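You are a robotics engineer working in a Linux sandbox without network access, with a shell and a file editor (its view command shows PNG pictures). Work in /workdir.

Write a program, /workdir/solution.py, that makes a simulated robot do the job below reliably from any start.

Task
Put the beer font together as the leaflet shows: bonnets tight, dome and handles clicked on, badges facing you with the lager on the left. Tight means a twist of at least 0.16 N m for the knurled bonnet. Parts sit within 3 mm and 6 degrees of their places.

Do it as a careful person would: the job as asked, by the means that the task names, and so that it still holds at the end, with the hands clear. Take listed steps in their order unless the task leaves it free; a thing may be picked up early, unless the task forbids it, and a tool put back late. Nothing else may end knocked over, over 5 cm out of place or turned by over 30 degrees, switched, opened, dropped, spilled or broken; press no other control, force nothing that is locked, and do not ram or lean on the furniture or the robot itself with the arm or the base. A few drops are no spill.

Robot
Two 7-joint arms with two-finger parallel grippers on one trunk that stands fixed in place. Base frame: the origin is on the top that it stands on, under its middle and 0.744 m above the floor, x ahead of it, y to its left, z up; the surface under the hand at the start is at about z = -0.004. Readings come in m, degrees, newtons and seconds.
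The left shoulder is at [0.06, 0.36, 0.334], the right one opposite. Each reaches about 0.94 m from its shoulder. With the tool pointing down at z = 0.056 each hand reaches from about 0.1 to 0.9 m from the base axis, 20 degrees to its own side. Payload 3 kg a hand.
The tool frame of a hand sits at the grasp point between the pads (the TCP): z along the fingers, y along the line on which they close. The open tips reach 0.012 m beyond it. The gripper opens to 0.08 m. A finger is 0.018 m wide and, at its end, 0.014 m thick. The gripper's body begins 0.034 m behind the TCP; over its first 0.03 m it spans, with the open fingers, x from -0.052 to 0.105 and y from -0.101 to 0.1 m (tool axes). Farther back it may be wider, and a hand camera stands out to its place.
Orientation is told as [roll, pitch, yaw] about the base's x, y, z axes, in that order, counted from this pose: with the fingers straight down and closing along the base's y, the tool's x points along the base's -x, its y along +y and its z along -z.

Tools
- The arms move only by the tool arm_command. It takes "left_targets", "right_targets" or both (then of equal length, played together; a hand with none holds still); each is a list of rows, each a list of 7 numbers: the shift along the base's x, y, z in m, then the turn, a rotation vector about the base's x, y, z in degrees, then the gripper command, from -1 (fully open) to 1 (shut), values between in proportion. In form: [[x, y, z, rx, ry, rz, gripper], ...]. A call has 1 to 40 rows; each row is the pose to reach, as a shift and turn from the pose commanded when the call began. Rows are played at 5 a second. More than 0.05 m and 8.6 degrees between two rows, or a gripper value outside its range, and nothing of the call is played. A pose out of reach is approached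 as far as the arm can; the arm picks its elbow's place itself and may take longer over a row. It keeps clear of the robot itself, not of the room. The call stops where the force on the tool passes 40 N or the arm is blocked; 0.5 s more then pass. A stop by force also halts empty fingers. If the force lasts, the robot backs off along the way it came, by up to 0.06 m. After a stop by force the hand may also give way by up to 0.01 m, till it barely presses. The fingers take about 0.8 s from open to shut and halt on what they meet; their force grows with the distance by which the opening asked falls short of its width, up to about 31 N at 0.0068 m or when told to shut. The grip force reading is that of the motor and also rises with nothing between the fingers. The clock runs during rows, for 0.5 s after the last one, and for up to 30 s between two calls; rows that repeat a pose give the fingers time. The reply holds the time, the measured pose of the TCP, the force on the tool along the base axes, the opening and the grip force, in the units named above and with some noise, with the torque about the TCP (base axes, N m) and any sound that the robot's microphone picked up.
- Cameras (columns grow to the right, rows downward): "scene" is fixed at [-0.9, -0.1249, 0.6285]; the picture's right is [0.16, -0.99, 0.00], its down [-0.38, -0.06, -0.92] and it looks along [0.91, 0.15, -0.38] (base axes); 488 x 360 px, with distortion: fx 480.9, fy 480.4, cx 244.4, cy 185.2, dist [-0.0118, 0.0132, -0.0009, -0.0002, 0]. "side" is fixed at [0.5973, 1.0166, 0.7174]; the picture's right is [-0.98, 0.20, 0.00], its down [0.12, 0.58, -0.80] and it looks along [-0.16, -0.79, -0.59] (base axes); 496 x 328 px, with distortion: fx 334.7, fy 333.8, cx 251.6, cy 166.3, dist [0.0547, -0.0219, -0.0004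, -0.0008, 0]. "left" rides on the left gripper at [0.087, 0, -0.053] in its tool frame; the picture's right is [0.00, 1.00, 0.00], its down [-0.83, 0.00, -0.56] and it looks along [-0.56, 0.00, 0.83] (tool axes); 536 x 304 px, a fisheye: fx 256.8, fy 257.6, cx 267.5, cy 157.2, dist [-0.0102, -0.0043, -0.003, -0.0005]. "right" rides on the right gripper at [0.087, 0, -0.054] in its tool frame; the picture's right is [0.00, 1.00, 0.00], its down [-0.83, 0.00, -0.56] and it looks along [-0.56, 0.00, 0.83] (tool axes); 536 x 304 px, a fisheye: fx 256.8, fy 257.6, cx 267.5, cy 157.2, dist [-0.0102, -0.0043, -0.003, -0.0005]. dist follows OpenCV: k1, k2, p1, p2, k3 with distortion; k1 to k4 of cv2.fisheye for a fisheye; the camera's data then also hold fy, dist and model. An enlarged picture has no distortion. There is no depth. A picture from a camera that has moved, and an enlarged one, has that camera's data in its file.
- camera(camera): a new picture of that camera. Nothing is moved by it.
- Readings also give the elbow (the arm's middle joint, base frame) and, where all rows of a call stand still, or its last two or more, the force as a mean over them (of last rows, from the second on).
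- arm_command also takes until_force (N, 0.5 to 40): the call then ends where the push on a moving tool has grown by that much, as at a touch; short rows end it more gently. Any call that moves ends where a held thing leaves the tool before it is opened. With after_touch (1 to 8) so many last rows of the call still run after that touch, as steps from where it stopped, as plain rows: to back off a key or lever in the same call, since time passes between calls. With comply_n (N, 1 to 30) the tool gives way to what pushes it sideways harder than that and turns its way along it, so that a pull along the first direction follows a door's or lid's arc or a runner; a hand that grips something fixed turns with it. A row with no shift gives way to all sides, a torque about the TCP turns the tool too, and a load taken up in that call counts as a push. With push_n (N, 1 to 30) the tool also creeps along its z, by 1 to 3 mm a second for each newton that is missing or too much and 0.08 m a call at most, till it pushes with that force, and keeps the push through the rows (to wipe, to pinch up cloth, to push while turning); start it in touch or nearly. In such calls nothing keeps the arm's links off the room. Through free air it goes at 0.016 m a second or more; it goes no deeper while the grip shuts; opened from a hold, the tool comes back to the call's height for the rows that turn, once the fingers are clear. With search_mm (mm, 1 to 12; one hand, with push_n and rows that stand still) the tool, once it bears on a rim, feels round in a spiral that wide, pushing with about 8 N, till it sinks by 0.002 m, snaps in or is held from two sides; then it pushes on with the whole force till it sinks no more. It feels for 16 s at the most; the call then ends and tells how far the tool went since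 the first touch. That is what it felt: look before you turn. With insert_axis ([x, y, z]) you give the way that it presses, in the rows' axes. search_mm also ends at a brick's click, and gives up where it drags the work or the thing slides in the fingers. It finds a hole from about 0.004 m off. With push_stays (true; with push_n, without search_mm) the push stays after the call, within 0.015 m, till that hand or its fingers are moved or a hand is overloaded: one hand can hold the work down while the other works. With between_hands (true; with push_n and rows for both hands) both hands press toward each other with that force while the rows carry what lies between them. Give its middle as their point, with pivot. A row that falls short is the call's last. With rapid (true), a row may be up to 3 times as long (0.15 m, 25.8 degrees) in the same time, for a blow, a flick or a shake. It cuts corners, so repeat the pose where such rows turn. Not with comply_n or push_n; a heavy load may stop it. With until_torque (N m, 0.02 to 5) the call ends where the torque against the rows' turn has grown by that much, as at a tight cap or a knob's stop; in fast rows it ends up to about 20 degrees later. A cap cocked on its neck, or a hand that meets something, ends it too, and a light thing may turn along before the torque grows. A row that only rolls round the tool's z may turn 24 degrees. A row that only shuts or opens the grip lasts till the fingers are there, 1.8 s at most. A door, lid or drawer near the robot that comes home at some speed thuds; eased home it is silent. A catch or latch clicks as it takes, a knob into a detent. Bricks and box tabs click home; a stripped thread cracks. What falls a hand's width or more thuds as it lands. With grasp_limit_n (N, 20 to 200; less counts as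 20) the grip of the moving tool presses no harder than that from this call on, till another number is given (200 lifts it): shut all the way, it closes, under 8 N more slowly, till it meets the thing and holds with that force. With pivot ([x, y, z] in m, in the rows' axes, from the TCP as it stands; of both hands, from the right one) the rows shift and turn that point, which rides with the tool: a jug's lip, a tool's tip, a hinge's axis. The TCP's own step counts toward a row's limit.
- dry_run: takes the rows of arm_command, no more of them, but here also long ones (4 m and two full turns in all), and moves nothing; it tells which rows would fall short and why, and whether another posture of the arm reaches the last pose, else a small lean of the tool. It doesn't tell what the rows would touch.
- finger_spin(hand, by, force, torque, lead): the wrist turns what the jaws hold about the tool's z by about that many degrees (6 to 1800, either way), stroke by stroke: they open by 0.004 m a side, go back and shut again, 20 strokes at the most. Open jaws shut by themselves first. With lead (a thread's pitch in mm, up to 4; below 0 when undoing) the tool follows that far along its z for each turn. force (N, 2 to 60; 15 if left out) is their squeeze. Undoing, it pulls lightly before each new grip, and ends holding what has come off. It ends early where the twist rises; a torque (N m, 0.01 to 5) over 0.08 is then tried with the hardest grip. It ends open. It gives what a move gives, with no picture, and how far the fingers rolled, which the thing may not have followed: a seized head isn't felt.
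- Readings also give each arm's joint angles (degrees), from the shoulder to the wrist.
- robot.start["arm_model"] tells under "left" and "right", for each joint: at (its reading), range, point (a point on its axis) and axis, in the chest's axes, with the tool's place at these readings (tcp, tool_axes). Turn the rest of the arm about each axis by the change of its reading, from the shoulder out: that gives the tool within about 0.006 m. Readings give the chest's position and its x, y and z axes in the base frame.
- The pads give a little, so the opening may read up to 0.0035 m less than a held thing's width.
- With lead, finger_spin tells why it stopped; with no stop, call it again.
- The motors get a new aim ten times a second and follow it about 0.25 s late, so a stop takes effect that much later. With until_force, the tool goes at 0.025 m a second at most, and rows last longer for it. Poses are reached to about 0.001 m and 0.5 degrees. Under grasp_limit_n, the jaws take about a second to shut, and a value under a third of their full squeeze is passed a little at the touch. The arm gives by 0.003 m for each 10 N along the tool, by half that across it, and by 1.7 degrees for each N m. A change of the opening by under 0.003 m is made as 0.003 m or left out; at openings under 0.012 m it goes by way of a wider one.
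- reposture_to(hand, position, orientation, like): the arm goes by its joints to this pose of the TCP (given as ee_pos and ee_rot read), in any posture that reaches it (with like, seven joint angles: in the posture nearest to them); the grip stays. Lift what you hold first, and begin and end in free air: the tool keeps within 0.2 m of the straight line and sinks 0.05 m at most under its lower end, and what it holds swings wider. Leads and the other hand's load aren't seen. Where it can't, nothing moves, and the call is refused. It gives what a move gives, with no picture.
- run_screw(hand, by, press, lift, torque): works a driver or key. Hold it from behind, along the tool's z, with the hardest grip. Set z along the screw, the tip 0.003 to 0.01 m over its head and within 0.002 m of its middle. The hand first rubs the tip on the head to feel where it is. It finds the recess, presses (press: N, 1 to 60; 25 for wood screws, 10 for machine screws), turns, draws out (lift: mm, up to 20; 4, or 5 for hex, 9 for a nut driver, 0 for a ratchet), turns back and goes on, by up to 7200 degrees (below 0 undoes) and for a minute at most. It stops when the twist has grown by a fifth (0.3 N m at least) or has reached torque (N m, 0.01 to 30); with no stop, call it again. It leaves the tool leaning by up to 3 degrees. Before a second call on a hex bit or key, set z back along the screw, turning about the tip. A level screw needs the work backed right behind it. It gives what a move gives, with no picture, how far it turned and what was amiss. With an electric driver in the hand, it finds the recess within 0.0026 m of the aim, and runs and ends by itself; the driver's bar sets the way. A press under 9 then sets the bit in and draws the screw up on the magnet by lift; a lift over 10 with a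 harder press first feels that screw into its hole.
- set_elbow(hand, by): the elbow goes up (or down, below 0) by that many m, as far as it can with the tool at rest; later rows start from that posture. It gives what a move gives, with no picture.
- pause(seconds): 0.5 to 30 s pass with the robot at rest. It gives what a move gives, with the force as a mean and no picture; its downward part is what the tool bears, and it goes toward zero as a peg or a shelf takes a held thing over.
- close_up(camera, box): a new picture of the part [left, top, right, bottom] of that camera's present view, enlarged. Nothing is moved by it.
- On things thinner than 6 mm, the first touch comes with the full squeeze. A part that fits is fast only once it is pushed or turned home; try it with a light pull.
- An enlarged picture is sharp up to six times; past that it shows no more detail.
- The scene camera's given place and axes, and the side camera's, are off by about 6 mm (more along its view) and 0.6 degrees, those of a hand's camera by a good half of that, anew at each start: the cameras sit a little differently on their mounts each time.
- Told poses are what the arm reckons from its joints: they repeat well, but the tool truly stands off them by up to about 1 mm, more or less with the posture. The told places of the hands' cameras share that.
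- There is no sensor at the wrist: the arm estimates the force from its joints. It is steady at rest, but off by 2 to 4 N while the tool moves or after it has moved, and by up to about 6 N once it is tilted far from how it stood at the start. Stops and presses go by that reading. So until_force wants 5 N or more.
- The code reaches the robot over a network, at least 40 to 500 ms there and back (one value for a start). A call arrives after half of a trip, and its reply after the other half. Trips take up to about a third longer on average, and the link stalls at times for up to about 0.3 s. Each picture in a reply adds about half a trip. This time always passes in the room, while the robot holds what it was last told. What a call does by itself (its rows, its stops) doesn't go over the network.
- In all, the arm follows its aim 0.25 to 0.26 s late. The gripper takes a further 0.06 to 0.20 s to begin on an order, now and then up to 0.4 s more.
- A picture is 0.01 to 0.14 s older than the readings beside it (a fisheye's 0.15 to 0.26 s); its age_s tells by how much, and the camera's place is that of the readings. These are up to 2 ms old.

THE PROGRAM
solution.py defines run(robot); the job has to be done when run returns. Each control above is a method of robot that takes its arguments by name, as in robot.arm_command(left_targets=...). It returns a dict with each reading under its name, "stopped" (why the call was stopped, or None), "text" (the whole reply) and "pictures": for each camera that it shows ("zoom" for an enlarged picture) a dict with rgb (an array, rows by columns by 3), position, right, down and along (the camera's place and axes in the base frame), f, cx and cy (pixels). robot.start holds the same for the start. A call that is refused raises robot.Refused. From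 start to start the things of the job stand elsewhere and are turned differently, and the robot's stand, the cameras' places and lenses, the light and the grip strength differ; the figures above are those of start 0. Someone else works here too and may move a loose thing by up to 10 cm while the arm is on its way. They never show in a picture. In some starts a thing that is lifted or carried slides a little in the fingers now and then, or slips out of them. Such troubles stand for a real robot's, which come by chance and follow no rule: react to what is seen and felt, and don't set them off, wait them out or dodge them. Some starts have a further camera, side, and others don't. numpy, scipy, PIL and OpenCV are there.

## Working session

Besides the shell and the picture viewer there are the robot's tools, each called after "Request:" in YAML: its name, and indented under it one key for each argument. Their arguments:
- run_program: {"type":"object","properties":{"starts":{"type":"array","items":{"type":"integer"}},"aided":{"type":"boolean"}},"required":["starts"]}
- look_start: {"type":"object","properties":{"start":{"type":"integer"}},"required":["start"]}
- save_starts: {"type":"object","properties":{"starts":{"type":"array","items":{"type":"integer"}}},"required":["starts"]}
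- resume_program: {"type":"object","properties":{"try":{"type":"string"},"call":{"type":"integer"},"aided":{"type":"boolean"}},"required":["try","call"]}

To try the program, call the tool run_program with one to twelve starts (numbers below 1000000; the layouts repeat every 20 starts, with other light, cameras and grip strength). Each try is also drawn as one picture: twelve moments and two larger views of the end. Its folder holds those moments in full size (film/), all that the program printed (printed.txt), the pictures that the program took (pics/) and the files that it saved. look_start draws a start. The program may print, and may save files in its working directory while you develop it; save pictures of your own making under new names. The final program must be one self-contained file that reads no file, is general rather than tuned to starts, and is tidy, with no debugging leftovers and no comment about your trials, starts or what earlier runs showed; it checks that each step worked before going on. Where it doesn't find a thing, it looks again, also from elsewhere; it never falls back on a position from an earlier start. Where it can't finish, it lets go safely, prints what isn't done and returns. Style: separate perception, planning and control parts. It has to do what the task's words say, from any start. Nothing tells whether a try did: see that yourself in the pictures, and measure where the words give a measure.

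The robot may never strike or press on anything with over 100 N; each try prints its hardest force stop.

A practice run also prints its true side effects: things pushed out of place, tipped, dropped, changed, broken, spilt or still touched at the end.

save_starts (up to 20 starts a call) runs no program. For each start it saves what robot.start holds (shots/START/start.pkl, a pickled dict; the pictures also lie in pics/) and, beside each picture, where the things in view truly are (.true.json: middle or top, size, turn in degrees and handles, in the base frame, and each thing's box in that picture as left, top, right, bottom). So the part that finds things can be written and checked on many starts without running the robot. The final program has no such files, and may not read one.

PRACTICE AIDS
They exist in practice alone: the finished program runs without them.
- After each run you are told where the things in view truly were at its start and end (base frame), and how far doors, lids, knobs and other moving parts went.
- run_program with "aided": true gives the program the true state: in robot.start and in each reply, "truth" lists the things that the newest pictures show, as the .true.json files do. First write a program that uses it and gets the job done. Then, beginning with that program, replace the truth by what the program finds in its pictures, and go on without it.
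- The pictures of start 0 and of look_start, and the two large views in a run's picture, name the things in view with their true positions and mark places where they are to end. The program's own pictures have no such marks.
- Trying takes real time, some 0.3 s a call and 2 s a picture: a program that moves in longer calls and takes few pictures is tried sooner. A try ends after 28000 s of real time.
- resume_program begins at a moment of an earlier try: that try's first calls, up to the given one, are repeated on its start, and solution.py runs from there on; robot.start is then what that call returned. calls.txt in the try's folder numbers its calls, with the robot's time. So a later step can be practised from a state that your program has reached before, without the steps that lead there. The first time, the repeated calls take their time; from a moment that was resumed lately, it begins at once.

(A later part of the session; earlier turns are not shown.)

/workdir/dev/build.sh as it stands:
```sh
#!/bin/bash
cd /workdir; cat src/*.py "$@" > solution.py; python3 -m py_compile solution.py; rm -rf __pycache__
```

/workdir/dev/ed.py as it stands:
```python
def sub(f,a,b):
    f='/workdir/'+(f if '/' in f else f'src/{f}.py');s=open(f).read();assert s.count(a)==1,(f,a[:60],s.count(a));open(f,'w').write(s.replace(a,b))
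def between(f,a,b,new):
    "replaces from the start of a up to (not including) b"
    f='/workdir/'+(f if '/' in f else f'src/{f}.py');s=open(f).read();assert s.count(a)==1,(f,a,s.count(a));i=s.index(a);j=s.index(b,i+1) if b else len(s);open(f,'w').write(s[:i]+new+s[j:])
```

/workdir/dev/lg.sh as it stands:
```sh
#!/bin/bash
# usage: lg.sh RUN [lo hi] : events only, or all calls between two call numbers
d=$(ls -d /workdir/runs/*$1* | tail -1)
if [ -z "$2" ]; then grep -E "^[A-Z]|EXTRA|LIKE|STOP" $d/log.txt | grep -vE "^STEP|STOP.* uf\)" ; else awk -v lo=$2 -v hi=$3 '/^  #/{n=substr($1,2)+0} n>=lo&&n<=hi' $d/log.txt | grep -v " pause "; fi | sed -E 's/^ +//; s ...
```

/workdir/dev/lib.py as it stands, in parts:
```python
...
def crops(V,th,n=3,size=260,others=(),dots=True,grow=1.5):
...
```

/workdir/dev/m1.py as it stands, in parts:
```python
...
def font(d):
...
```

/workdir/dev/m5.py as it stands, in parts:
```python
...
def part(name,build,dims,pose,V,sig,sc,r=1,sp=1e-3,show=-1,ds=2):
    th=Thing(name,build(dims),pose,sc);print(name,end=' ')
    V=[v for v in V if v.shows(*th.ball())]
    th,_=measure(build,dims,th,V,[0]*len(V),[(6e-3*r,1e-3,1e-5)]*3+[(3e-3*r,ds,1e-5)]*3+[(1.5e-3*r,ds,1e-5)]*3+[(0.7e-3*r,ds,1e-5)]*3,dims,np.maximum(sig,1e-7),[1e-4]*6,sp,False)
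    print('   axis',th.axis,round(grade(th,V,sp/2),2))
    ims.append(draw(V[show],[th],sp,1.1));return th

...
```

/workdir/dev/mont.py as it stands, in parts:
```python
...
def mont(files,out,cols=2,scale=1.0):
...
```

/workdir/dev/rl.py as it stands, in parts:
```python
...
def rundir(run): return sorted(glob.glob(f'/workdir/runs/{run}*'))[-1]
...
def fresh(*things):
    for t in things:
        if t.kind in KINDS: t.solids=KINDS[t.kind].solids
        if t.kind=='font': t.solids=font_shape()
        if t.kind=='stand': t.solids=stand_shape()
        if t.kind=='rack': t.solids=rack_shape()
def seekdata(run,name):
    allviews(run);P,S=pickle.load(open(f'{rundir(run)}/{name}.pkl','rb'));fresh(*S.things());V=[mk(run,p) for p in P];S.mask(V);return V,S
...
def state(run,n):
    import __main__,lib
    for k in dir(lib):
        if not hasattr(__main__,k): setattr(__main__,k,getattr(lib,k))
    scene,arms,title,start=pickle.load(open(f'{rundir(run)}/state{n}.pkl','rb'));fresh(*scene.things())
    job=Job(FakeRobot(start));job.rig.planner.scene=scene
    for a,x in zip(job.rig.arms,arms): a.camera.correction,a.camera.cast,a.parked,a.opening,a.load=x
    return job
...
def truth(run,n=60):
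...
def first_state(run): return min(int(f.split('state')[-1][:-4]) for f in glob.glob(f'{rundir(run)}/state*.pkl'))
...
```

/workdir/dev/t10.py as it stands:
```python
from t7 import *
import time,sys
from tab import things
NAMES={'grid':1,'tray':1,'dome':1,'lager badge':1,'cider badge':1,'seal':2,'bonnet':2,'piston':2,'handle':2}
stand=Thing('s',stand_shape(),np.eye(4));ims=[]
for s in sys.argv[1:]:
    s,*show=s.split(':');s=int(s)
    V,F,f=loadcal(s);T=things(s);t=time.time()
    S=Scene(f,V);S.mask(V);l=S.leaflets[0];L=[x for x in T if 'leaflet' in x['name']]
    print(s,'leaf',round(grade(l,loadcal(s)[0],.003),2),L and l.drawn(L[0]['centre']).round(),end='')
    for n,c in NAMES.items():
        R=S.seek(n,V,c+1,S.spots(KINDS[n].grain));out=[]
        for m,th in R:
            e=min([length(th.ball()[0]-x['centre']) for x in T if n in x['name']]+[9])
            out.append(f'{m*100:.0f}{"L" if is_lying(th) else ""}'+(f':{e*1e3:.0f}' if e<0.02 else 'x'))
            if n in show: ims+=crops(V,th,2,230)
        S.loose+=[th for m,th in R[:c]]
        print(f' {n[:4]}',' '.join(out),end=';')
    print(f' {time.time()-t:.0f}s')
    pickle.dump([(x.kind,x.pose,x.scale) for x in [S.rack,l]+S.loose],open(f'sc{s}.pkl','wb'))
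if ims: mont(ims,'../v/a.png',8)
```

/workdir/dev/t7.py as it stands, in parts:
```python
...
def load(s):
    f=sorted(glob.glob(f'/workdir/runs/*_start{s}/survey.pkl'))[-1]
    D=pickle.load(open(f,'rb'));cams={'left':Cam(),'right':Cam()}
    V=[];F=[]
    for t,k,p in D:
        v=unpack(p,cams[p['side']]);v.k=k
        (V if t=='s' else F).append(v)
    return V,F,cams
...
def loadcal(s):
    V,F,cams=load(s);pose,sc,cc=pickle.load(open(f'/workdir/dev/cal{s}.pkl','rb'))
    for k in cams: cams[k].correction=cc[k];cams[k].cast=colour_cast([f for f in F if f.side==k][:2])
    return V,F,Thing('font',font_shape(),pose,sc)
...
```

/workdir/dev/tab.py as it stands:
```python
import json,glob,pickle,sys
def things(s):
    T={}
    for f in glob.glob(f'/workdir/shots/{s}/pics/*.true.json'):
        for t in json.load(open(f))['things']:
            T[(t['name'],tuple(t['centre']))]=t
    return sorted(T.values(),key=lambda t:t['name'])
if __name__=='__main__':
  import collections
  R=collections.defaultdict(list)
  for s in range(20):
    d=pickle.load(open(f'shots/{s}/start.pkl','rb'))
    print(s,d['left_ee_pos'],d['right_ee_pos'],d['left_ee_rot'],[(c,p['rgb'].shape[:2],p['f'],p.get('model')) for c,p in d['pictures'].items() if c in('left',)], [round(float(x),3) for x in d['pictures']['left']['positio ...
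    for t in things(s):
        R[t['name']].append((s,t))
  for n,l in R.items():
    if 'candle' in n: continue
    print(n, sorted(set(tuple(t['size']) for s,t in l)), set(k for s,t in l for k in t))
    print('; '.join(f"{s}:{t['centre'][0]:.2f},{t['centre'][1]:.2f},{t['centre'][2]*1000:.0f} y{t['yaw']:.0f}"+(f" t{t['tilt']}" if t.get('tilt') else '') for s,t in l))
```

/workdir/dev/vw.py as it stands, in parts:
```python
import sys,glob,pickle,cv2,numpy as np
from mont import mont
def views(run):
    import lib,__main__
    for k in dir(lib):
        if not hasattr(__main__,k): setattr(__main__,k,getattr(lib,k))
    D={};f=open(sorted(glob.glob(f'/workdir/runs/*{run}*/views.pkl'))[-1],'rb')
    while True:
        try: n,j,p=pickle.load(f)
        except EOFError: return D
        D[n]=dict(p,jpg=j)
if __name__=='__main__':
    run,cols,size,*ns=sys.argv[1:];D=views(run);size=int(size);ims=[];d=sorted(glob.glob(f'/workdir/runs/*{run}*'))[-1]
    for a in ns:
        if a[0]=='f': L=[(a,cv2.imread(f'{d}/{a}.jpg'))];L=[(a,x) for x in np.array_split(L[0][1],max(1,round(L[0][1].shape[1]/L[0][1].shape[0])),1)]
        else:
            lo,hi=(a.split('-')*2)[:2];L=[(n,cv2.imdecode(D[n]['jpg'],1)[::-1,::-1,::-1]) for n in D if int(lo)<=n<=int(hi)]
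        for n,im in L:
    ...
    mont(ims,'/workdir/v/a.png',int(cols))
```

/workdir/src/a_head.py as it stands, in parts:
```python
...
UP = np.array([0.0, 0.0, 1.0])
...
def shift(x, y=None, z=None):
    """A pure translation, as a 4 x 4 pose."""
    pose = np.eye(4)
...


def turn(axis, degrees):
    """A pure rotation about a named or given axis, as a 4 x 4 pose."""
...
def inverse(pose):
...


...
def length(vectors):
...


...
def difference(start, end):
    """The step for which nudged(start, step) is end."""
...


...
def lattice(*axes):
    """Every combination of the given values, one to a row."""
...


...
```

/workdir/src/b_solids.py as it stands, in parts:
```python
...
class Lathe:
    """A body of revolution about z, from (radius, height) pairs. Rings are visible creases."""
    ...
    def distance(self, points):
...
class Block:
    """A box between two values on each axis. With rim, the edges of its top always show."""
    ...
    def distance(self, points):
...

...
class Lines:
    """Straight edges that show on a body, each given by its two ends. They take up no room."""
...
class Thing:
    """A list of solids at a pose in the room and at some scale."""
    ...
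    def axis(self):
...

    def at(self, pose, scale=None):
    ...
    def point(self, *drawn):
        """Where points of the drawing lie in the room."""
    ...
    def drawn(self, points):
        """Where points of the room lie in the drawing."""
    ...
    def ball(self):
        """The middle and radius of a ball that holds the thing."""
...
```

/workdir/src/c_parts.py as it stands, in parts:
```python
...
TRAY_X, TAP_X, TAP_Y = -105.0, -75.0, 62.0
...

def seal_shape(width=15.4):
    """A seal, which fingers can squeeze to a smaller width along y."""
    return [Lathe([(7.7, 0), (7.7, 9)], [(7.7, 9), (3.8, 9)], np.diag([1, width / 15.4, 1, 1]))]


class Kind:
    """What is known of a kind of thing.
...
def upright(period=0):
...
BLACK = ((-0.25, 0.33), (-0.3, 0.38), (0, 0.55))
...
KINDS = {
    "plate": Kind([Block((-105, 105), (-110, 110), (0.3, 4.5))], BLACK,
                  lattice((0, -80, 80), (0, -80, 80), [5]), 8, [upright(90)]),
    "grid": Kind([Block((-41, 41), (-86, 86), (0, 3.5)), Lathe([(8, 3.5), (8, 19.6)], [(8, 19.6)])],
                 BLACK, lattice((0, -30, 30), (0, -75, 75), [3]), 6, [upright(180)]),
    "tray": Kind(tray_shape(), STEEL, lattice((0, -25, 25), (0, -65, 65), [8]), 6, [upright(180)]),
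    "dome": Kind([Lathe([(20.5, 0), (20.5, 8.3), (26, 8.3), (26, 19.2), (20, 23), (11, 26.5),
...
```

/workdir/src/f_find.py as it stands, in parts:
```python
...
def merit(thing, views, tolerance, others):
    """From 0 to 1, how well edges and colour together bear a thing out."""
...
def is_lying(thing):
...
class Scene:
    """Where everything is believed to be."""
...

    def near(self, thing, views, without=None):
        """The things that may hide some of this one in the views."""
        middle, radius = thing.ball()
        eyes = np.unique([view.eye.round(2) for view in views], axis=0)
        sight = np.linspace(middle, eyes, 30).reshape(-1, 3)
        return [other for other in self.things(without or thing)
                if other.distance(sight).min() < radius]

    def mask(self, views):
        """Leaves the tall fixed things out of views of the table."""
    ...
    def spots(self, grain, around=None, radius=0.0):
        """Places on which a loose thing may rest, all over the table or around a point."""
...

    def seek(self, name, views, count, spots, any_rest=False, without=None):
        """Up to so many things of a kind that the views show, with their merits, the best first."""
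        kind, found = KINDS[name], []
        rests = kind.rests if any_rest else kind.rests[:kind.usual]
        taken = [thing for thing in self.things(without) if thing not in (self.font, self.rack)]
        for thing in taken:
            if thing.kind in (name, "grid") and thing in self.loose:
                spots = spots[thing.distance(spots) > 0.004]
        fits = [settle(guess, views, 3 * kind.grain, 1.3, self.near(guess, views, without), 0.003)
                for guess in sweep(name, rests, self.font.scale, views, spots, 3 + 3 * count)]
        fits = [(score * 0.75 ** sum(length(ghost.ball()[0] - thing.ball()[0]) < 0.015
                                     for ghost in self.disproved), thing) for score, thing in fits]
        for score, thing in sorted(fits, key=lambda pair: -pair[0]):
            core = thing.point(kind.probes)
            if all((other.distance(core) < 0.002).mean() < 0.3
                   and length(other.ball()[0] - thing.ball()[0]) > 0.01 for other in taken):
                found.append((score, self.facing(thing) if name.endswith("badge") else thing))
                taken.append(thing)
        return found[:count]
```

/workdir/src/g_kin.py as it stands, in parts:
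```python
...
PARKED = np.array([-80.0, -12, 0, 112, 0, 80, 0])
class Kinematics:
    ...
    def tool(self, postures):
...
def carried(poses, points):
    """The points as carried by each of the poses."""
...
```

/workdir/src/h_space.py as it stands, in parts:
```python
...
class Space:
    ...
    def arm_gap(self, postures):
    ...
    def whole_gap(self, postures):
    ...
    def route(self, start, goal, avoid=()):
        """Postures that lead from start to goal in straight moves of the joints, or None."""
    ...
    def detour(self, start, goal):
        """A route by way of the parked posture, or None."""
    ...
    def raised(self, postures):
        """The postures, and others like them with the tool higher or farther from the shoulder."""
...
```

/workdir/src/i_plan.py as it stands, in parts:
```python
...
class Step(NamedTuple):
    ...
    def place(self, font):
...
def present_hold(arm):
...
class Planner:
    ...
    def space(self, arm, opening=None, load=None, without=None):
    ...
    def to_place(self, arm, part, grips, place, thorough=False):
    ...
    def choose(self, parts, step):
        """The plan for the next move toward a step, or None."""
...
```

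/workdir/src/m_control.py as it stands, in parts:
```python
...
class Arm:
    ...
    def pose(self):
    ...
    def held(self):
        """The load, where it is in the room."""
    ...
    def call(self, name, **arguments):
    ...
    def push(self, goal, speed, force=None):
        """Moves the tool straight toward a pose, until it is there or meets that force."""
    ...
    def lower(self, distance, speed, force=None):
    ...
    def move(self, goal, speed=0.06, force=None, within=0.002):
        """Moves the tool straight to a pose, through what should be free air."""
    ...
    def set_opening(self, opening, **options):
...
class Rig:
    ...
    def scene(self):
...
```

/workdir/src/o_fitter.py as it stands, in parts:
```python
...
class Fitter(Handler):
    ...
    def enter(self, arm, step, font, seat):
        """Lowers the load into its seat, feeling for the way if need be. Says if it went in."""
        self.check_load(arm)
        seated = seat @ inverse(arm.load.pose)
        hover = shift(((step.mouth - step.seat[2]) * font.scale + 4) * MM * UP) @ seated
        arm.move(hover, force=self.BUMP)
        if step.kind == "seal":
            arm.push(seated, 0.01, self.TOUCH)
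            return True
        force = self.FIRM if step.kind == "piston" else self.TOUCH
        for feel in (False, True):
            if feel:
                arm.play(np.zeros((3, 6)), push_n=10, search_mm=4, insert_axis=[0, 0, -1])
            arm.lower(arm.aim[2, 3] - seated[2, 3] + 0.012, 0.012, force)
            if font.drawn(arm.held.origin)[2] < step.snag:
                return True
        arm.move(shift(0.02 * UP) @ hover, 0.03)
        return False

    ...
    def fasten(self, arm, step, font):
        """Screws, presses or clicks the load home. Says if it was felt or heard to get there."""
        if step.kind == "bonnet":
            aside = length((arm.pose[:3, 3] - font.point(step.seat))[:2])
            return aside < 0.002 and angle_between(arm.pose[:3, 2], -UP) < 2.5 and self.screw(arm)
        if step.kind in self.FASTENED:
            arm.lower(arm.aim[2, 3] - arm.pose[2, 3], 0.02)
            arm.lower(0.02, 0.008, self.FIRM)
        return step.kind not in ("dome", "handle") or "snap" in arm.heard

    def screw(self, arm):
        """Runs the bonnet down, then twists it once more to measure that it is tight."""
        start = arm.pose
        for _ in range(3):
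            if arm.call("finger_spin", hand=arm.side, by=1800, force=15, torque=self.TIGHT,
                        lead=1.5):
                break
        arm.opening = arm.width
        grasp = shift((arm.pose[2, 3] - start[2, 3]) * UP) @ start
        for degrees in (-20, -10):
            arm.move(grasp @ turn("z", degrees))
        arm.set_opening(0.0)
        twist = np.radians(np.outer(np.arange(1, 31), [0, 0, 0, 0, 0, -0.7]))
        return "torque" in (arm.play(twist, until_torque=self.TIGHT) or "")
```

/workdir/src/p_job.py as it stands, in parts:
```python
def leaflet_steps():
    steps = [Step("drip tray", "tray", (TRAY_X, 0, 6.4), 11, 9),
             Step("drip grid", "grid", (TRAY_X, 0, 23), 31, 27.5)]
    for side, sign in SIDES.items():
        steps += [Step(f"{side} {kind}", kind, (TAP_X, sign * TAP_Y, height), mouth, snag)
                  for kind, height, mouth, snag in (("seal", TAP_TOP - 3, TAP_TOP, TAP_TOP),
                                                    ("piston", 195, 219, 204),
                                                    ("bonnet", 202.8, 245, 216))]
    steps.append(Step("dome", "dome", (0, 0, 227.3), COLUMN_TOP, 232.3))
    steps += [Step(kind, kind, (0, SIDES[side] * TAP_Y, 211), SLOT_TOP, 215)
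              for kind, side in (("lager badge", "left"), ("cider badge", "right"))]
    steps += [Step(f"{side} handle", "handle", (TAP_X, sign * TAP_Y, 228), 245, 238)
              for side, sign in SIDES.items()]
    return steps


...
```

```bash
cd /workdir/dev; cat > e2.py <<'E'
from ed import *
sub('c_parts','''def seal_shape(''','''def grid_shape():
    slots = [[(-32, y, 3.5), (32, y, 3.5)] for y in np.outer((1, -1), 16.1 + 9.53 * np.arange(7)).flat]
    return [Block((-41, 41), (-86, 86), (0, 3.5)), Lathe([(8, 3.5), (8, 19.6)], [(8, 19.6)]),
            Lines(slots)]


def seal_shape(''')
between('c_parts','''    "grid": Kind(''','''    "tray": Kind(''','''    "grid": Kind(grid_shape(), BLACK, lattice((0, -36, 36), (0, -80, 80), [3]), 6, [upright(180)]),
''')
sub('p_job','''(TRAY_X, 0, 6.4), 11, 9)''','''(TRAY_X, 0, 6.4), 11, 8.4)''')
sub('p_job','''31, 27.5)''','''31, 24.3)''')
sub('p_job','''COLUMN_TOP, 232.3)''','''COLUMN_TOP, 231.8)''')
sub('o_fitter','''[2] < step.snag:''','''[2] < step.snag + (1 if feel else 0):''')
sub('o_fitter','''            arm.lower(0.02, 0.008, self.FIRM)
''','''            arm.lower(0.02, 0.008, self.FIRM)
        elif step.kind != "seal":
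            play = (font.point(step.seat) - arm.held.origin) * [1, 1, 0]
            arm.push(shift(0.6 * play + 0.001 * UP) @ arm.aim, 0.005)
''')
between('o_fitter','''        start = arm.pose
        for _ in range(3):''','''        arm.set_opening(0.0)
        twist''','''        start, posture = arm.pose, arm.posture
        for _ in range(3):
            if arm.call("finger_spin", hand=arm.side, by=1800, force=15, torque=self.TIGHT,
                        lead=1.5):
                break
        arm.opening = arm.width
        grasp = shift((arm.pose[2, 3] - start[2, 3]) * UP) @ start
        halfway = arm.kinematics.tool((posture + arm.posture) / 2)[0]
        for degrees in (-math.degrees(difference(start, halfway)[5]), -20, -10):
            arm.move(grasp @ turn("z", degrees))
''')
E
python e2.py; cd ..; W=190 dev/lg.sh 026_start14 432 452 | cut -c1-170; cd dev; python t10.py 0 1 2 3 4 5 > o0.txt & python t10.py 6 7 8 9 10 > o1.txt; wait; cat o0.txt o1.txt
```

```text
#433 r 1x[1.5,1.4,-0.1] [311.5,318.9,54.1] F [0.7,-2.5,0.1] w 15.9 0.0  
#434 r 8x[0.1,-0.7,-36.0] uf=7 [312.2,318.6,18.4] F [-0.7,-0.2,1.0] w 15.9 0.0  
#435 r 3x[0.0,0.0,0.0] grasp_limit_n=200 [312.3,318.7,18.5] F [-1.3,-0.6,1.2] w 2.6 33.9  
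#436 r 4x[-0.1,0.7,35.0] [312.2,318.3,53.3] F [0.3,0.3,-2.3] w 2.6 34.3  
#437 r 4x[-0.1,0.8,40.0] [312.1,319.3,93.9] F [-0.5,-1.2,-2.3] w 2.6 33.7  
FIT15 check_load tray [0.09 0.19 0.21] [0.69 0.16 0.04] s1.005 g0.36>0.49 m0.49
LOAD T[-1. -0.4 0.5] tilt 1/2
SETBACK the right arm finds no way
FIT16 check_load tray [0.04 -0.03 -0.01] [0.06 0.03 0.] s1.004 g0.37>0.49 m0.49
LOAD T[-1. -0.4 0.5] tilt 1/2
#443 repos r [312.0,318.4,87.9] F [-0.4,-1.2,-2.2] w 2.6 33.4 [50,52,25,81,-26,53,83]  
#444 r 4x[0.3,0.2,-39.8] uf=12 [312.1,318.6,48.3] F [-0.1,-0.1,-1.7] w 2.6 33.6  
FIT17 check_load tray [-0.01 0.22 -0.25] [-0.17 -0.06 0.02] s1.001 g0.26>0.31 m0.31
LOAD T[-1.4 -0.6 0.2] tilt 1/1
#448 r 12x[0.0,0.0,-35.9] uf=7 [312.3,318.7,18.1] F [-0.3,-0.2,0.1] w 2.6 34.7  STOP row 12 (right uf) 
#449 r 3x[0.0,0.0,0.0] [312.2,318.8,18.1] F [0.1,0.3,-0.1] w 17.8 0.1  
#450 r 4x[-0.3,0.3,35.0] [312.3,319.0,52.8] F [-0.4,-1.8,-0.9] w 17.8 0.1  
#451 r 4x[0.0,0.0,40.0] [312.1,318.7,93.1] F [1.0,-1.0,-1.1] w 17.8 0.0  
CHOOSE @451 drip tray ('right','tilt',0,-0.0,1.55,0.017) 1s
#452 r 3x[0.0,0.0,0.0] [312.3,319.0,93.0] F [0.8,-1.5,-0.5] w 17.8 0.0  
Still running in the background as job /tmp/bash_jobs.1000/9b33d6dd77c0 (pid 8025).
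```

```bash
cd /workdir/dev; sleep 60; cat o0.txt o1.txt; ps aux | grep t10 | head -3; cat ../src/g_kin.py | head -60
```

```text
6 leaf 0.22 [] grid 59x 37:0; tray 39:1 13x; dome 56:1 12x; lage 50:1 9:10; cide 45:2 4x; seal 72:1 71:1 2:19; bonn 45:1 41:1 6x; pist 64:1 59:1 18Lx; hand 63L:1 47L:1 32Lx; 110s
7 leaf 0.27 [ 92.  -9. 128.] grid 49:1 36x; tray 45:1 25:11; dome 64:1 2x; lage 53:2 9x; cide 47:3 1x; seal 75:1 72:1 14x; bonn 40:2 36:3 7x; pist 58:1 52L:1 25Lx; hand 42L:1 36L:3 19Lx; 117s
8 leaf 0.3 [ 91.  -0. 128.] grid 34:1 25x; tray 29:2 19x; dome 58:2 13x; lage 55:1; cide 48:2; seal 78:1 77:1 10x; bonn 42:2 39:1 6x; pist 45:1 35:1 17Lx; hand 55L:1 50L:0 17Lx; 105s
9 leaf 0.4 [ 88.  -9. 122.] grid 41:1 28x; tray 25:1 18x; dome 65:2 13x; lage 56:1 3x; cide 56:1; seal 76:1 76:1 10x; bonn 44:1 37:1 7x; pist 59:1 51:0 19Lx; hand 54:1 50L:1 22Lx; 98s
10 leaf 0.3 [ 91.  -1. 128.] grid 43:2 13x; tray 34:1 21:12; dome 53:2 12x; lage 57:2 17x; cide 56:2; seal 79:1 79:2 12x; bonn 35:0 31:2 4x; pist 66L:1 56:1 19Lx; hand 48L:1 44L:1 19Lx; 116s
agent     8065  0.0  0.0   4320  2652 ?        S    09:25   0:00 grep t10

# ======================================================================================
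# Planning
# ======================================================================================

# For each link: offset along x, offset along z and twist, and balls (x, y, z, radius) that hold it.
LINKS = [
    ((0, 0, 0), [(0, -75, 0, 57), (0, -30, 0, 60), (0, -25, -60, 58), (0, 0, -120, 60)]),
    ((0, 0, -90), [(0, 0, 30, 60), (0, 0, 75, 57), (0, -60, 25, 58), (0, -120, 0, 60),
                   (0, -170, 0, 58)]),
    ((0, 316, 90), [(0, 0, -100, 58), (20, 10, -55, 55), (82, 60, 0, 54), (82, 20, 0, 54)]),
    ((82.5, 0, 90), [(0, 0, 20, 54), (0, 0, 60, 54), (-82, 100, 0, 58), (-60, 55, 10, 55)]),
    ((-82.5, 384, -90), [(0, 0, -220, 58), (0, 35, -175, 50), (0, 70, -125, 36), (0, 85, -70, 36),
                         (0, 82, 0, 50), (0, 35, 0, 52)]),
    ((0, 0, 90), [(0, 0, 5, 52), (45, 5, 0, 52), (88, 35, 0, 50), (88, -10, 0, 50)]),
    ((88, 0, 90), [(0, 0, 70, 48)]),
]
JOINT_SIGNS = np.array([1, 1, 1, -1, 1, -1, 1])
JOINT_ZEROS = np.array([0, 0, 0, 0, 0, 180, 45])
JOINT_LEVERS = np.array([0.6, 0.6, 0.5, 0.5, 0.3, 0.3, 0.15])
FLANGE_TO_TOOL = shift(0, 0, 0.207) @ turn("z", 135)
PARKED = np.array([-80.0, -12, 0, 112, 0, 80, 0])


class Kinematics:
    """Postures of one arm, many at a time. The left arm is the mirror image of the right one."""

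    def __init__(self, side, start):
        model = start["arm_model"][side]
        self.limits = np.array(model["range"], float).T + [[3], [-3]]
        self.shoulder = np.add(start["chest position"], model["point"][0])
        self.mirror = np.diag([1.0, -SIDES[side], 1, 1])
        self.base = shift(self.shoulder) @ self.mirror
        self.offsets = [turn("x", twist) @ shift(x * MM, 0, z * MM) for (x, z, twist), _ in LINKS]
        self.link_balls = [np.array(balls) * MM for _, balls in LINKS]
        self.radii = np.concatenate(self.link_balls)[:, 3]
        self.ball_link = np.repeat(np.arange(7), [len(balls) for balls in self.link_balls])

    def frames(self, postures):
        """The pose of each link and, last, that of the tool."""
        angles = np.radians(np.atleast_2d(postures) * JOINT_SIGNS + JOINT_ZEROS)
        frames, spin = [self.base], np.tile(np.eye(4), (len(angles), 1, 1))
        for offset, angle in zip(self.offsets, angles.T):
            spin[:, 0, 0] = spin[:, 1, 1] = np.cos(angle)
            spin[:, 1, 0], spin[:, 0, 1] = np.sin(angle), -np.sin(angle)
            frames.append(frames[-1] @ offset @ spin)
        return np.stack([*frames[1:], frames[-1] @ FLANGE_TO_TOOL @ self.mirror], 1)

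    def tool(self, postures):
        return self.frames(postures)[:, -1]

    def balls(self, frames):
        return np.concatenate([carried(frames[:, link], balls[:, :3])
                               for link, balls in enumerate(self.link_balls)], 1)

    def apart(self, one, other):
        """How far any part of the arm above the shoulder is from itself in two postures."""
        balls = self.balls(self.frames([one, other]))[:, self.ball_link >= 2]
        return length(balls[0] - balls[1]).max()
```

```bash
cd /workdir/dev; sleep 20; cat o0.txt; cat > t26.py <<'E'
from t7 import *
from tab import things
import sys
ims=[]
for s in map(int,sys.argv[1:]):
    V,F,f=loadcal(s);T=things(s);S=Scene(f,V);S.mask(V);x=[x for x in T if 'grid' in x['name']][0]
    for m,th in S.seek('grid',V,2,S.spots(.006)):
        plain=Thing('grid',th.solids[:2],th.pose,th.scale);sl=Thing('grid',[Block((-41, 41), (-86, 86), (0, 3.4),outlined=False),th.solids[2]],th.pose,th.scale)
        print(s,round(m,2),f.drawn(th.origin).round(),round(length(x['centre']-th.ball()[0])*1e3),round(merit(plain,V,.0009,S.near(th,V)),2),round(merit(sl,V,.0009,S.near(th,V)),2));ims+=crops(V,th,1,300)
mont(ims,'../v/a.png',4)
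E
python t26.py 6 7 8 9
```

```text
0 leaf 0.54 [ 92.  -0. 129.] grid 43:1 31x; tray 37:1 19x; dome 58:1 1x; lage 57:1 7:11; cide 50:2 3x; seal 81:1 80:1 9x; bonn 51:0 43:1 9x; pist 62:1 62:0 14Lx; hand 59L:1 47L:1 11Lx; 98s
1 leaf 0.32 [ 92.   0. 128.] grid 42:3 40x; tray 33:2 20:14; dome 53:1 15x; lage 50:1 6x; cide 52:1; seal 76:1 74:1; bonn 50:2 45:1 3x; pist 53:1 51:1 13Lx; hand 58L:2 50L:2 18Lx; 106s
2 leaf 0.33 [ 91.   1. 128.] grid 41:1 7x; tray 34:1 14x; dome 65:2 3x; lage 63:1 3x; cide 56:2; seal 78:2 76:2 0x; bonn 42:1 41:2 7x; pist 59:1 49:1 17Lx; hand 47L:0 36L:1 20Lx; 108s
3 leaf 0.23 [ 93.  -6. 130.] grid 41:0 16x; tray 34:1 15x; dome 64:1 13x; lage 59:1 6x; cide 55:1; seal 77:0 70:1 0x; bonn 45:0 35:1 8x; pist 51:1 47:1 22Lx; hand 53L:0 50L:0 20Lx; 127s
4 leaf 0.36 [ 92.  -1. 128.] grid 39:2 2x; tray 35:1 16x; dome 67:2 6x; lage 52:2 3x; cide 51:3; seal 79:1 78:1; bonn 54:2 38:2 6x; pist 57:2 50:2 14Lx; hand 46L:2 36L:2 13Lx; 106s
5 leaf 0.27 [ 90.  -0. 128.] grid 41:1 8x; tray 30:1 7x; dome 61:1 11x; lage 53:1; cide 43:2 0x; seal 80:1 79:1 0x; bonn 49:2 43:1 8x; pist 64L:1 59L:1 17Lx; hand 52L:1 46L:1 17x; 114s
6 0.59 [ 3. 24.  2.] 436 0.59 0.0
6 0.37 [-274. -279.    0.] 0 0.62 0.27
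7 0.49 [-314. -209.   -0.] 1 0.6 0.41
7 0.36 [ 3. 24.  1.] 413 0.36 0.0
8 0.34 [-259. -344.   -1.] 1 0.62 0.22
8 0.25 [  3. -24.  -0.] 386 0.25 0.0
9 0.41 [-310. -169.   -1.] 1 0.62 0.3
9 0.28 [-79.  69.   2.] 311 0.28 0.0
```

View /workdir/v/a.png

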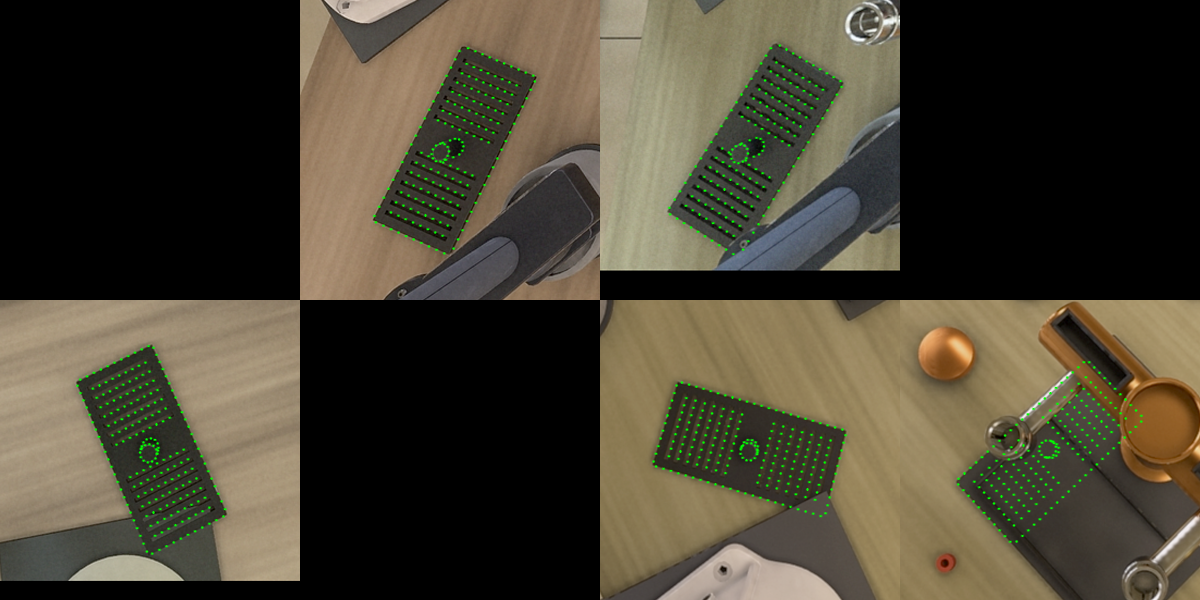

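```bash
cd /workdir/dev; cat > e3.py <<'E'
from ed import *
sub('f_find','''        taken = [thing for thing in self.things(without) if thing not in (self.font, self.rack)]
''','''        taken = self.things()
''')
sub('f_find','''            if all((other.distance(core) < 0.002).mean() < 0.3
''','''            if all((other.distance(core) < 0.0005).mean() < 0.4
''')
sub('f_find','any_rest=False, without=None):','any_rest=False):')
sub('f_find','self.near(guess, views, without), 0.003)','self.near(guess, views), 0.003)')
sub('f_find','def near(self, thing, views, without=None):','def near(self, thing, views):')
sub('f_find','self.things(without or thing)','self.things(thing)')
E
python e3.py; cat > t27.py <<'E'
from rl import *
import time
np.set_printoptions(suppress=True,precision=1,linewidth=150)
run='026_start14';j=state(run,66);S,step=pickle.load(open(rundir(run)+'/scene422.pkl','rb'));fresh(*S.things());P=j.rig.planner;P.scene=S
plan=P.choose([t for t in S.loose if t.kind=='tray'],step);arm=plan.arm;print(arm.side,plan.approach.posture)
arm.load=plan.part.at(inverse(plan.hold.grip));arm.readings[arm.side+'_width']=.0026
ap=P.to_place(arm,arm.load,[present_hold(arm)],step.place(S.font),thorough=True)[0];print(ap.posture,ap.cost,ap.poses[0,:3,3]*1e3)
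sp=P.space(arm,load=arm.load);a=np.array([50,52,25,81,-26,53,83.])
print(sp.whole_gap(np.array([a,ap.posture]))*1e3,sp.arm_gap(np.array([a,ap.posture]))*1e3)
for x,y in ((a,ap.posture),(a,PARKED),(PARKED,ap.posture)):
    t=time.time();print(sp.route(x,y),time.time()-t)
E
python t27.py
```

```text
right [ 47.7  51.   29.1  82.  -27.8  54.2  84.1]
[  77.7   16.9    0.   141.4    0.    21.7 -187.3] 1.0062165860992365 [161.8 106.5  79.1]
[11.4 15.6] [11.4 40. ]
None 7.371373414993286
[array([ 29.9,  47. ,  43.3,  29.2, -19.7,  99.5,  40.4]), array([-13.8,  20.6,  13.9,  66.3, -12.5,  95.9,  37.5]), array([-80., -12.,   0., 112.,   0.,  80.,   0.])] 0.42540574073791504
None 6.562178611755371
```

```bash
cd /workdir/dev; sed -i '/^for x,y in/,$d' t27.py; cat >> t27.py <<'E'
K=arm.kinematics;g=ap.posture
for o,lo,hi in sp.obstacles: 
    d=o.distance(carried(K.tool(g),sp.hand)[0]).min()
    if d<.06: print(getattr(o,'kind','arm'),round(d*1e3))
for r in sp.raised(np.array([g,g]))[::2]:
    print(r,K.tool(r)[0,:3,3]*1e3,sp.whole_gap(np.linspace(g,r,8))*1e3)
E
python t27.py
```

```text
right [ 47.7  51.   29.1  82.  -27.8  54.2  84.1]
[  77.7   16.9    0.   141.4    0.    21.7 -187.3] 1.0062165860992365 [161.8 106.5  79.1]
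[11.4 15.6] [11.4 40. ]
font 16
stand 57
grid 48
[  77.7    7.8    0.   141.9    0.    30.3 -187.3] [161.8 106.5 139.1] [15.6 15.1 14.7 14.5 14.5 14.7 15.6 17.8]
[  77.7   -2.4    0.   139.9    0.    42.5 -187.3] [161.8 106.5 219.1] [15.6 12.7 10.7 11.9 15.8 11.7 11.8 14.2]
[  77.7  -11.7    0.   132.2    0.    59.5 -187.3] [161.8 106.5 329.1] [15.6  6.5  8.5 10.  11.9 33.3 40.  40. ]
[  77.7  -15.2    0.   119.4    0.    75.8 -187.3] [161.8 106.5 439.1] [15.6  0.   5.5 10.8 12.4 33.5 40.  40. ]
[  77.7   19.4   -0.   125.8    0.    34.7 -187.3] [178.8 184.7 129.1] [15.6  3.9  0.   0.   0.   0.   0.   0. ]
[  77.7    3.4    0.   107.3    0.    69.3 -187.3] [183.1 204.3 379.1] [ 15.6   0.    0.    0.8 -22.  -25.8 -10.1   1.6]
[  77.7   -1.2    0.   156.8    0.    24.4 -187.3] [144.7  28.4 129.1] [15.6  6.7  0.4  1.2  2.6  3.7  5.   6.6]
[  77.7  -28.4    0.   140.1    0.    68.3 -187.3] [144.7  28.4 379.1] [15.6 11.8 11.9 13.1 40.  40.  40.  40. ]
```

```bash
cd /workdir/dev; cat > e4.py <<'E'
from ed import *
between('h_space','''    def route(self''','''        def passable''','''    def route(self, start, goal, avoid=(), widening=0.12):
        """Postures that lead from start to goal in straight moves of the joints, or None.

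        The gap that it keeps grows from either end, by widening for each metre along each axis.
        """
        kinematics = self.kinematics
        ends = np.array([start, goal])
        end_points = kinematics.tool(ends)[:, :3, 3]
        end_gaps = np.minimum(self.whole_gap(ends) - 0.002, 0.008)

        def clear(postures):
            growth = cdist(kinematics.tool(postures)[:, :3, 3] * widening, end_points * widening)
            return self.whole_gap(postures) > np.minimum((end_gaps + growth).min(1), 0.025)

''')
between('h_space','''    def detour''','''    def raised''','''    def detour(self, start, goal):
        """A route through narrow shafts, if need be by way of the parked posture, or None."""
        route = functools.partial(self.route, widening=np.array([0.05, 0.05, 0]))
        direct = route(start, goal)
        out = not direct and route(start, PARKED)
        back = out and route(PARKED, goal)
        return direct or (back and out + back)

''')
between('n_scout','''        for search in searches:''','''        scene.loose += [thing for score, thing in found[:1]''','''        for index, search in enumerate(searches):
            found = sorted(found + search(), key=lambda pair: -pair[0])
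            if found and found[0][0] > max(self.LIKELY - 0.04 * index, self.POSSIBLE):
                break
''')
E
python e4.py; sed -i '/^K=arm/,$d' t27.py; echo 't=time.time();print(sp.detour(a,ap.posture),time.time()-t)' >> t27.py; python t27.py; cat > t28.py <<'E'
from rl import *
import sys
for run in sys.argv[1:]:
    n=first_state(run);V,S=seekdata(run,f'seek{n}_grid');T=truth(run,n);print(run,end='')
    for name in list(KINDS)[1:]:
        c=1+(name in('seal','bonnet','piston','handle'));R=S.seek(name,V,c+1,S.spots(KINDS[name].grain));out=[]
        for m,th in R:
            e=min([length(th.ball()[0]-x['centre']) for x in T if name in x['name']]+[9])
            out.append(f'{m*100:.0f}{"L" if is_lying(th) else ""}'+(f':{e*1e3:.0f}' if e<0.02 else 'x'))
        S.loose+=[th for m,th in R[:c]];print(f' {name[:4]}',' '.join(out),end=';')
    print()
E
python t28.py 026_start15 > o0.txt & python t26.py 0 1 6 7 8 9; wait; cat o0.txt; cd ..; dev/build.sh dev/dbg.py
```

```text
right [ 47.7  51.   29.1  82.  -27.8  54.2  84.1]
[  77.7   16.9    0.   141.4    0.    21.7 -187.3] 1.0062165860992365 [161.8 106.5  79.1]
[11.4 15.6] [11.4 40. ]
[array([ 39.2,  32.8,  20.2,  86.5, -25.3,  33.5,   8. ]), array([  77.7,  -11.7,    0. ,  132.2,    0. ,   59.5, -187.3]), array([  77.7,    7.8,    0. ,  141.9,    0. ,   30.3, -187.3]), array([  77.7,   16.9,    0. ,  141.4,    0. ,   21.7, -187.3])] 2.694796323776245
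0 0.43 [-295. -267.    0.] 1 0.65 0.32
1 0.42 [-251. -152.   -2.] 3 0.59 0.32
1 0.19 [-253. -139.   -1.] 14 0.2 0.16
6 0.37 [-274. -279.    0.] 0 0.62 0.27
7 0.49 [-314. -209.   -0.] 1 0.6 0.41
7 0.02 [  -3. -127.    1.] 337 0.01 0.08
8 0.34 [-259. -344.   -1.] 1 0.62 0.22
9 0.41 [-310. -169.   -1.] 1 0.62 0.3
9 0.02 [ 355. -727.   -4.] 815 0.02 0.03
026_start15 grid 47:1 7x; tray 36:2 18x; dome 50:1 2x; lage 53:1 5x; cide 49:2 2x; seal 74:1 73:0; bonn 56:2 47:1 9x; pist 57:1 40:1 16Lx; hand 52L:1 46L:1 11Lx;
```

Request:
run_program:
  starts: [16,17,18]
  aided: true

```text
start 16: the program ran to its end; ended at 1284 s after 593 calls; force stops 1, the hardest at 42 N; side effects: none; picture: runs/029_start16/film.png
truly, at the start (base frame, m): steel drip tray middle [0.119, 0.134, 0.01], turned 31.0 degrees; black drip grid middle [0.238, -0.21, 0.008], turned -58.0 degrees; red seat seal middle [0.364, 0.333, 0.003], turned 42.0 degrees; white piston middle [0.238, -0.045, 0.022], turned 48.0 degrees; yellow lager badge middle [0.352, -0.131, 0.035], turned -95.0 degrees; red seat seal middle [0.342, 0.382, 0.003], turned 92.0 degrees; white piston middle [0.471, -0.302, 0.022], turned -94.0 degrees; green cider badge middle [0.344, -0.224, 0.035], turned -95.0 degrees; knurled bonnet middle [0.47, 0.283, 0.006], turned -33.0 degrees; black tap handle middle [0.5, -0.061, 0.01], turned -76.0 degrees; knurled bonnet middle [0.499, 0.362, 0.006], turned 82.0 degrees; black tap handle middle [0.495, -0.165, 0.01], turned 30.0 degrees; copper dome cap middle [0.33, 0.479, 0.012], turned -115.0 degrees; font leaflet middle [0.673, 0.416, 0.131], turned -95.0 degrees; pillar candle middle [0.945, -0.16, 0.165], turned 85.0 degrees; pillar candle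 middle [0.933, -0.29, 0.155], turned 85.0 degrees
truly, at the end (base frame, m): steel drip tray middle [0.322, 0.095, 0.016], turned -95.0 degrees; black drip grid middle [0.323, 0.095, 0.03], turned 85.0 degrees; red seat seal middle [0.356, 0.151, 0.178], turned 153.0 degrees; white piston middle [0.345, 0.035, 0.205], turned -83.0 degrees; yellow lager badge middle [0.426, 0.144, 0.224], turned -95.0 degrees; red seat seal middle [0.345, 0.035, 0.178], turned 110.0 degrees; white piston middle [0.356, 0.151, 0.206], turned 149.0 degrees; green cider badge middle [0.415, 0.029, 0.224], turned -95.0 degrees; knurled bonnet middle [0.346, 0.035, 0.196], turned -97.0 degrees; black tap handle middle [0.356, 0.151, 0.246], turned -120.0 degrees; knurled bonnet middle [0.356, 0.151, 0.196], turned 1.0 degrees; black tap handle middle [0.345, 0.035, 0.246], turned -171.0 degrees; copper dome cap middle [0.421, 0.087, 0.225], turned -60.0 degrees
drip tray: done
drip grid: done
left seal: the right arm has no room
left seal: done
left piston: done
left bonnet: done
right seal: done
right piston: done
right bonnet: done
dome: done
lager badge: done
cider badge: done
left handle: done
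right handle: done
The font is put together.

start 17: the program ran to its end; ended at 995 s after 526 calls; force stops 0; side effects: none; picture: runs/029_start17/film.png
truly, at the start (base frame, m): steel drip tray middle [0.169, 0.171, 0.01], turned -55.0 degrees; black drip grid middle [0.221, -0.377, 0.008], turned -106.0 degrees; red seat seal middle [0.435, 0.118, 0.002], turned 134.0 degrees; white piston middle [0.462, -0.247, 0.024], turned -109.0 degrees; yellow lager badge middle [0.334, -0.332, 0.039], turned -86.0 degrees; red seat seal middle [0.113, -0.086, 0.002], turned -172.0 degrees; white piston middle [0.354, -0.527, 0.024], turned 153.0 degrees; green cider badge middle [0.341, -0.44, 0.039], turned -86.0 degrees; knurled bonnet middle [0.339, 0.052, 0.005], turned -98.0 degrees; black tap handle middle [0.367, -0.281, 0.02], turned -6.0 degrees; knurled bonnet middle [0.366, 0.137, 0.005], turned 10.0 degrees; black tap handle middle [0.462, -0.345, 0.015], turned 43.0 degrees; copper dome cap middle [0.331, 0.271, 0.012], turned -46.0 degrees; font leaflet middle [0.573, 0.25, 0.13], turned -86.0 degrees
truly, at the end (base frame, m): 
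drip tray: the right arm finds no way
drip tray: done
drip grid: done
left seal: the left arm has no room
left seal: the left arm has no room
left seal: the left arm has no room
left seal: the left arm has no room
left seal: the left arm has no room
left seal: done
left piston: done
left bonnet: done
right seal: the left arm has no room
right seal: stopped in row 5 (left hand): the held thing left the tool; the commanded pose is now the measured one

start 18: the program ran to its end; ended at 1497 s after 774 calls; force stops 6, the hardest at 52 N; side effects: none; picture: runs/029_start18/film.png
truly, at the start (base frame, m): steel drip tray middle [0.111, 0.162, 0.003], turned -42.0 degrees; black drip grid middle [0.216, -0.279, 0.001], turned 37.0 degrees; red seat seal middle [0.388, 0.126, -0.005], turned 13.0 degrees; white piston middle [0.407, -0.228, 0.026], turned -7.0 degrees; yellow lager badge middle [0.367, -0.236, 0.029], turned -89.0 degrees; red seat seal middle [0.415, 0.359, -0.005], turned 127.0 degrees; white piston middle [0.339, -0.12, 0.022], turned 71.0 degrees; green cider badge middle [0.369, -0.335, 0.029], turned -89.0 degrees; knurled bonnet middle [0.395, 0.287, -0.002], turned 24.0 degrees; black tap handle middle [0.535, -0.193, 0.002], turned 22.0 degrees; knurled bonnet middle [0.405, 0.198, -0.002], turned -46.0 degrees; black tap handle middle [0.536, -0.285, 0.002], turned 170.0 degrees; copper dome cap middle [0.304, 0.36, 0.005], turned -171.0 degrees; font leaflet middle [0.632, 0.321, 0.118], turned -89.0 degrees
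truly, at the end (base frame, m): steel drip tray middle [0.312, -0.016, 0.009], turned 91.0 degrees; black drip grid middle [0.312, -0.016, 0.024], turned -89.0 degrees; red seat seal middle [0.344, -0.077, 0.18], turned 133.0 degrees; white piston middle [0.341, 0.046, 0.209], turned -102.0 degrees; yellow lager badge middle [0.415, 0.047, 0.229], turned -89.0 degrees; red seat seal middle [0.341, 0.046, 0.18], turned 61.0 degrees; white piston middle [0.343, -0.077, 0.209], turned -92.0 degrees; green cider badge middle [0.418, -0.076, 0.229], turned -89.0 degrees; knurled bonnet middle [0.344, -0.077, 0.199], turned 46.0 degrees; black tap handle middle [0.343, -0.077, 0.252], turned -11.0 degrees; knurled bonnet middle [0.341, 0.046, 0.199], turned 35.0 degrees; black tap handle middle [0.341, 0.046, 0.252], turned 147.0 degrees; copper dome cap middle [0.417, -0.014, 0.23], turned -31.0 degrees
drip tray: stopped in row 4 (right hand): the arm was blocked (hand on something outside); the commanded pose is now the measured one
drip tray: done
drip grid: done
left seal: done
left piston: done
left bonnet: done
right seal: done
right piston: the right piston is not in its place
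right piston: done
right bonnet: done
dome: done
lager badge: done
cider badge: done
left handle: done
right handle: stopped in row 4 (right hand): the held thing left the tool; the commanded pose is now the measured one
right handle: done
The font is put together.
```

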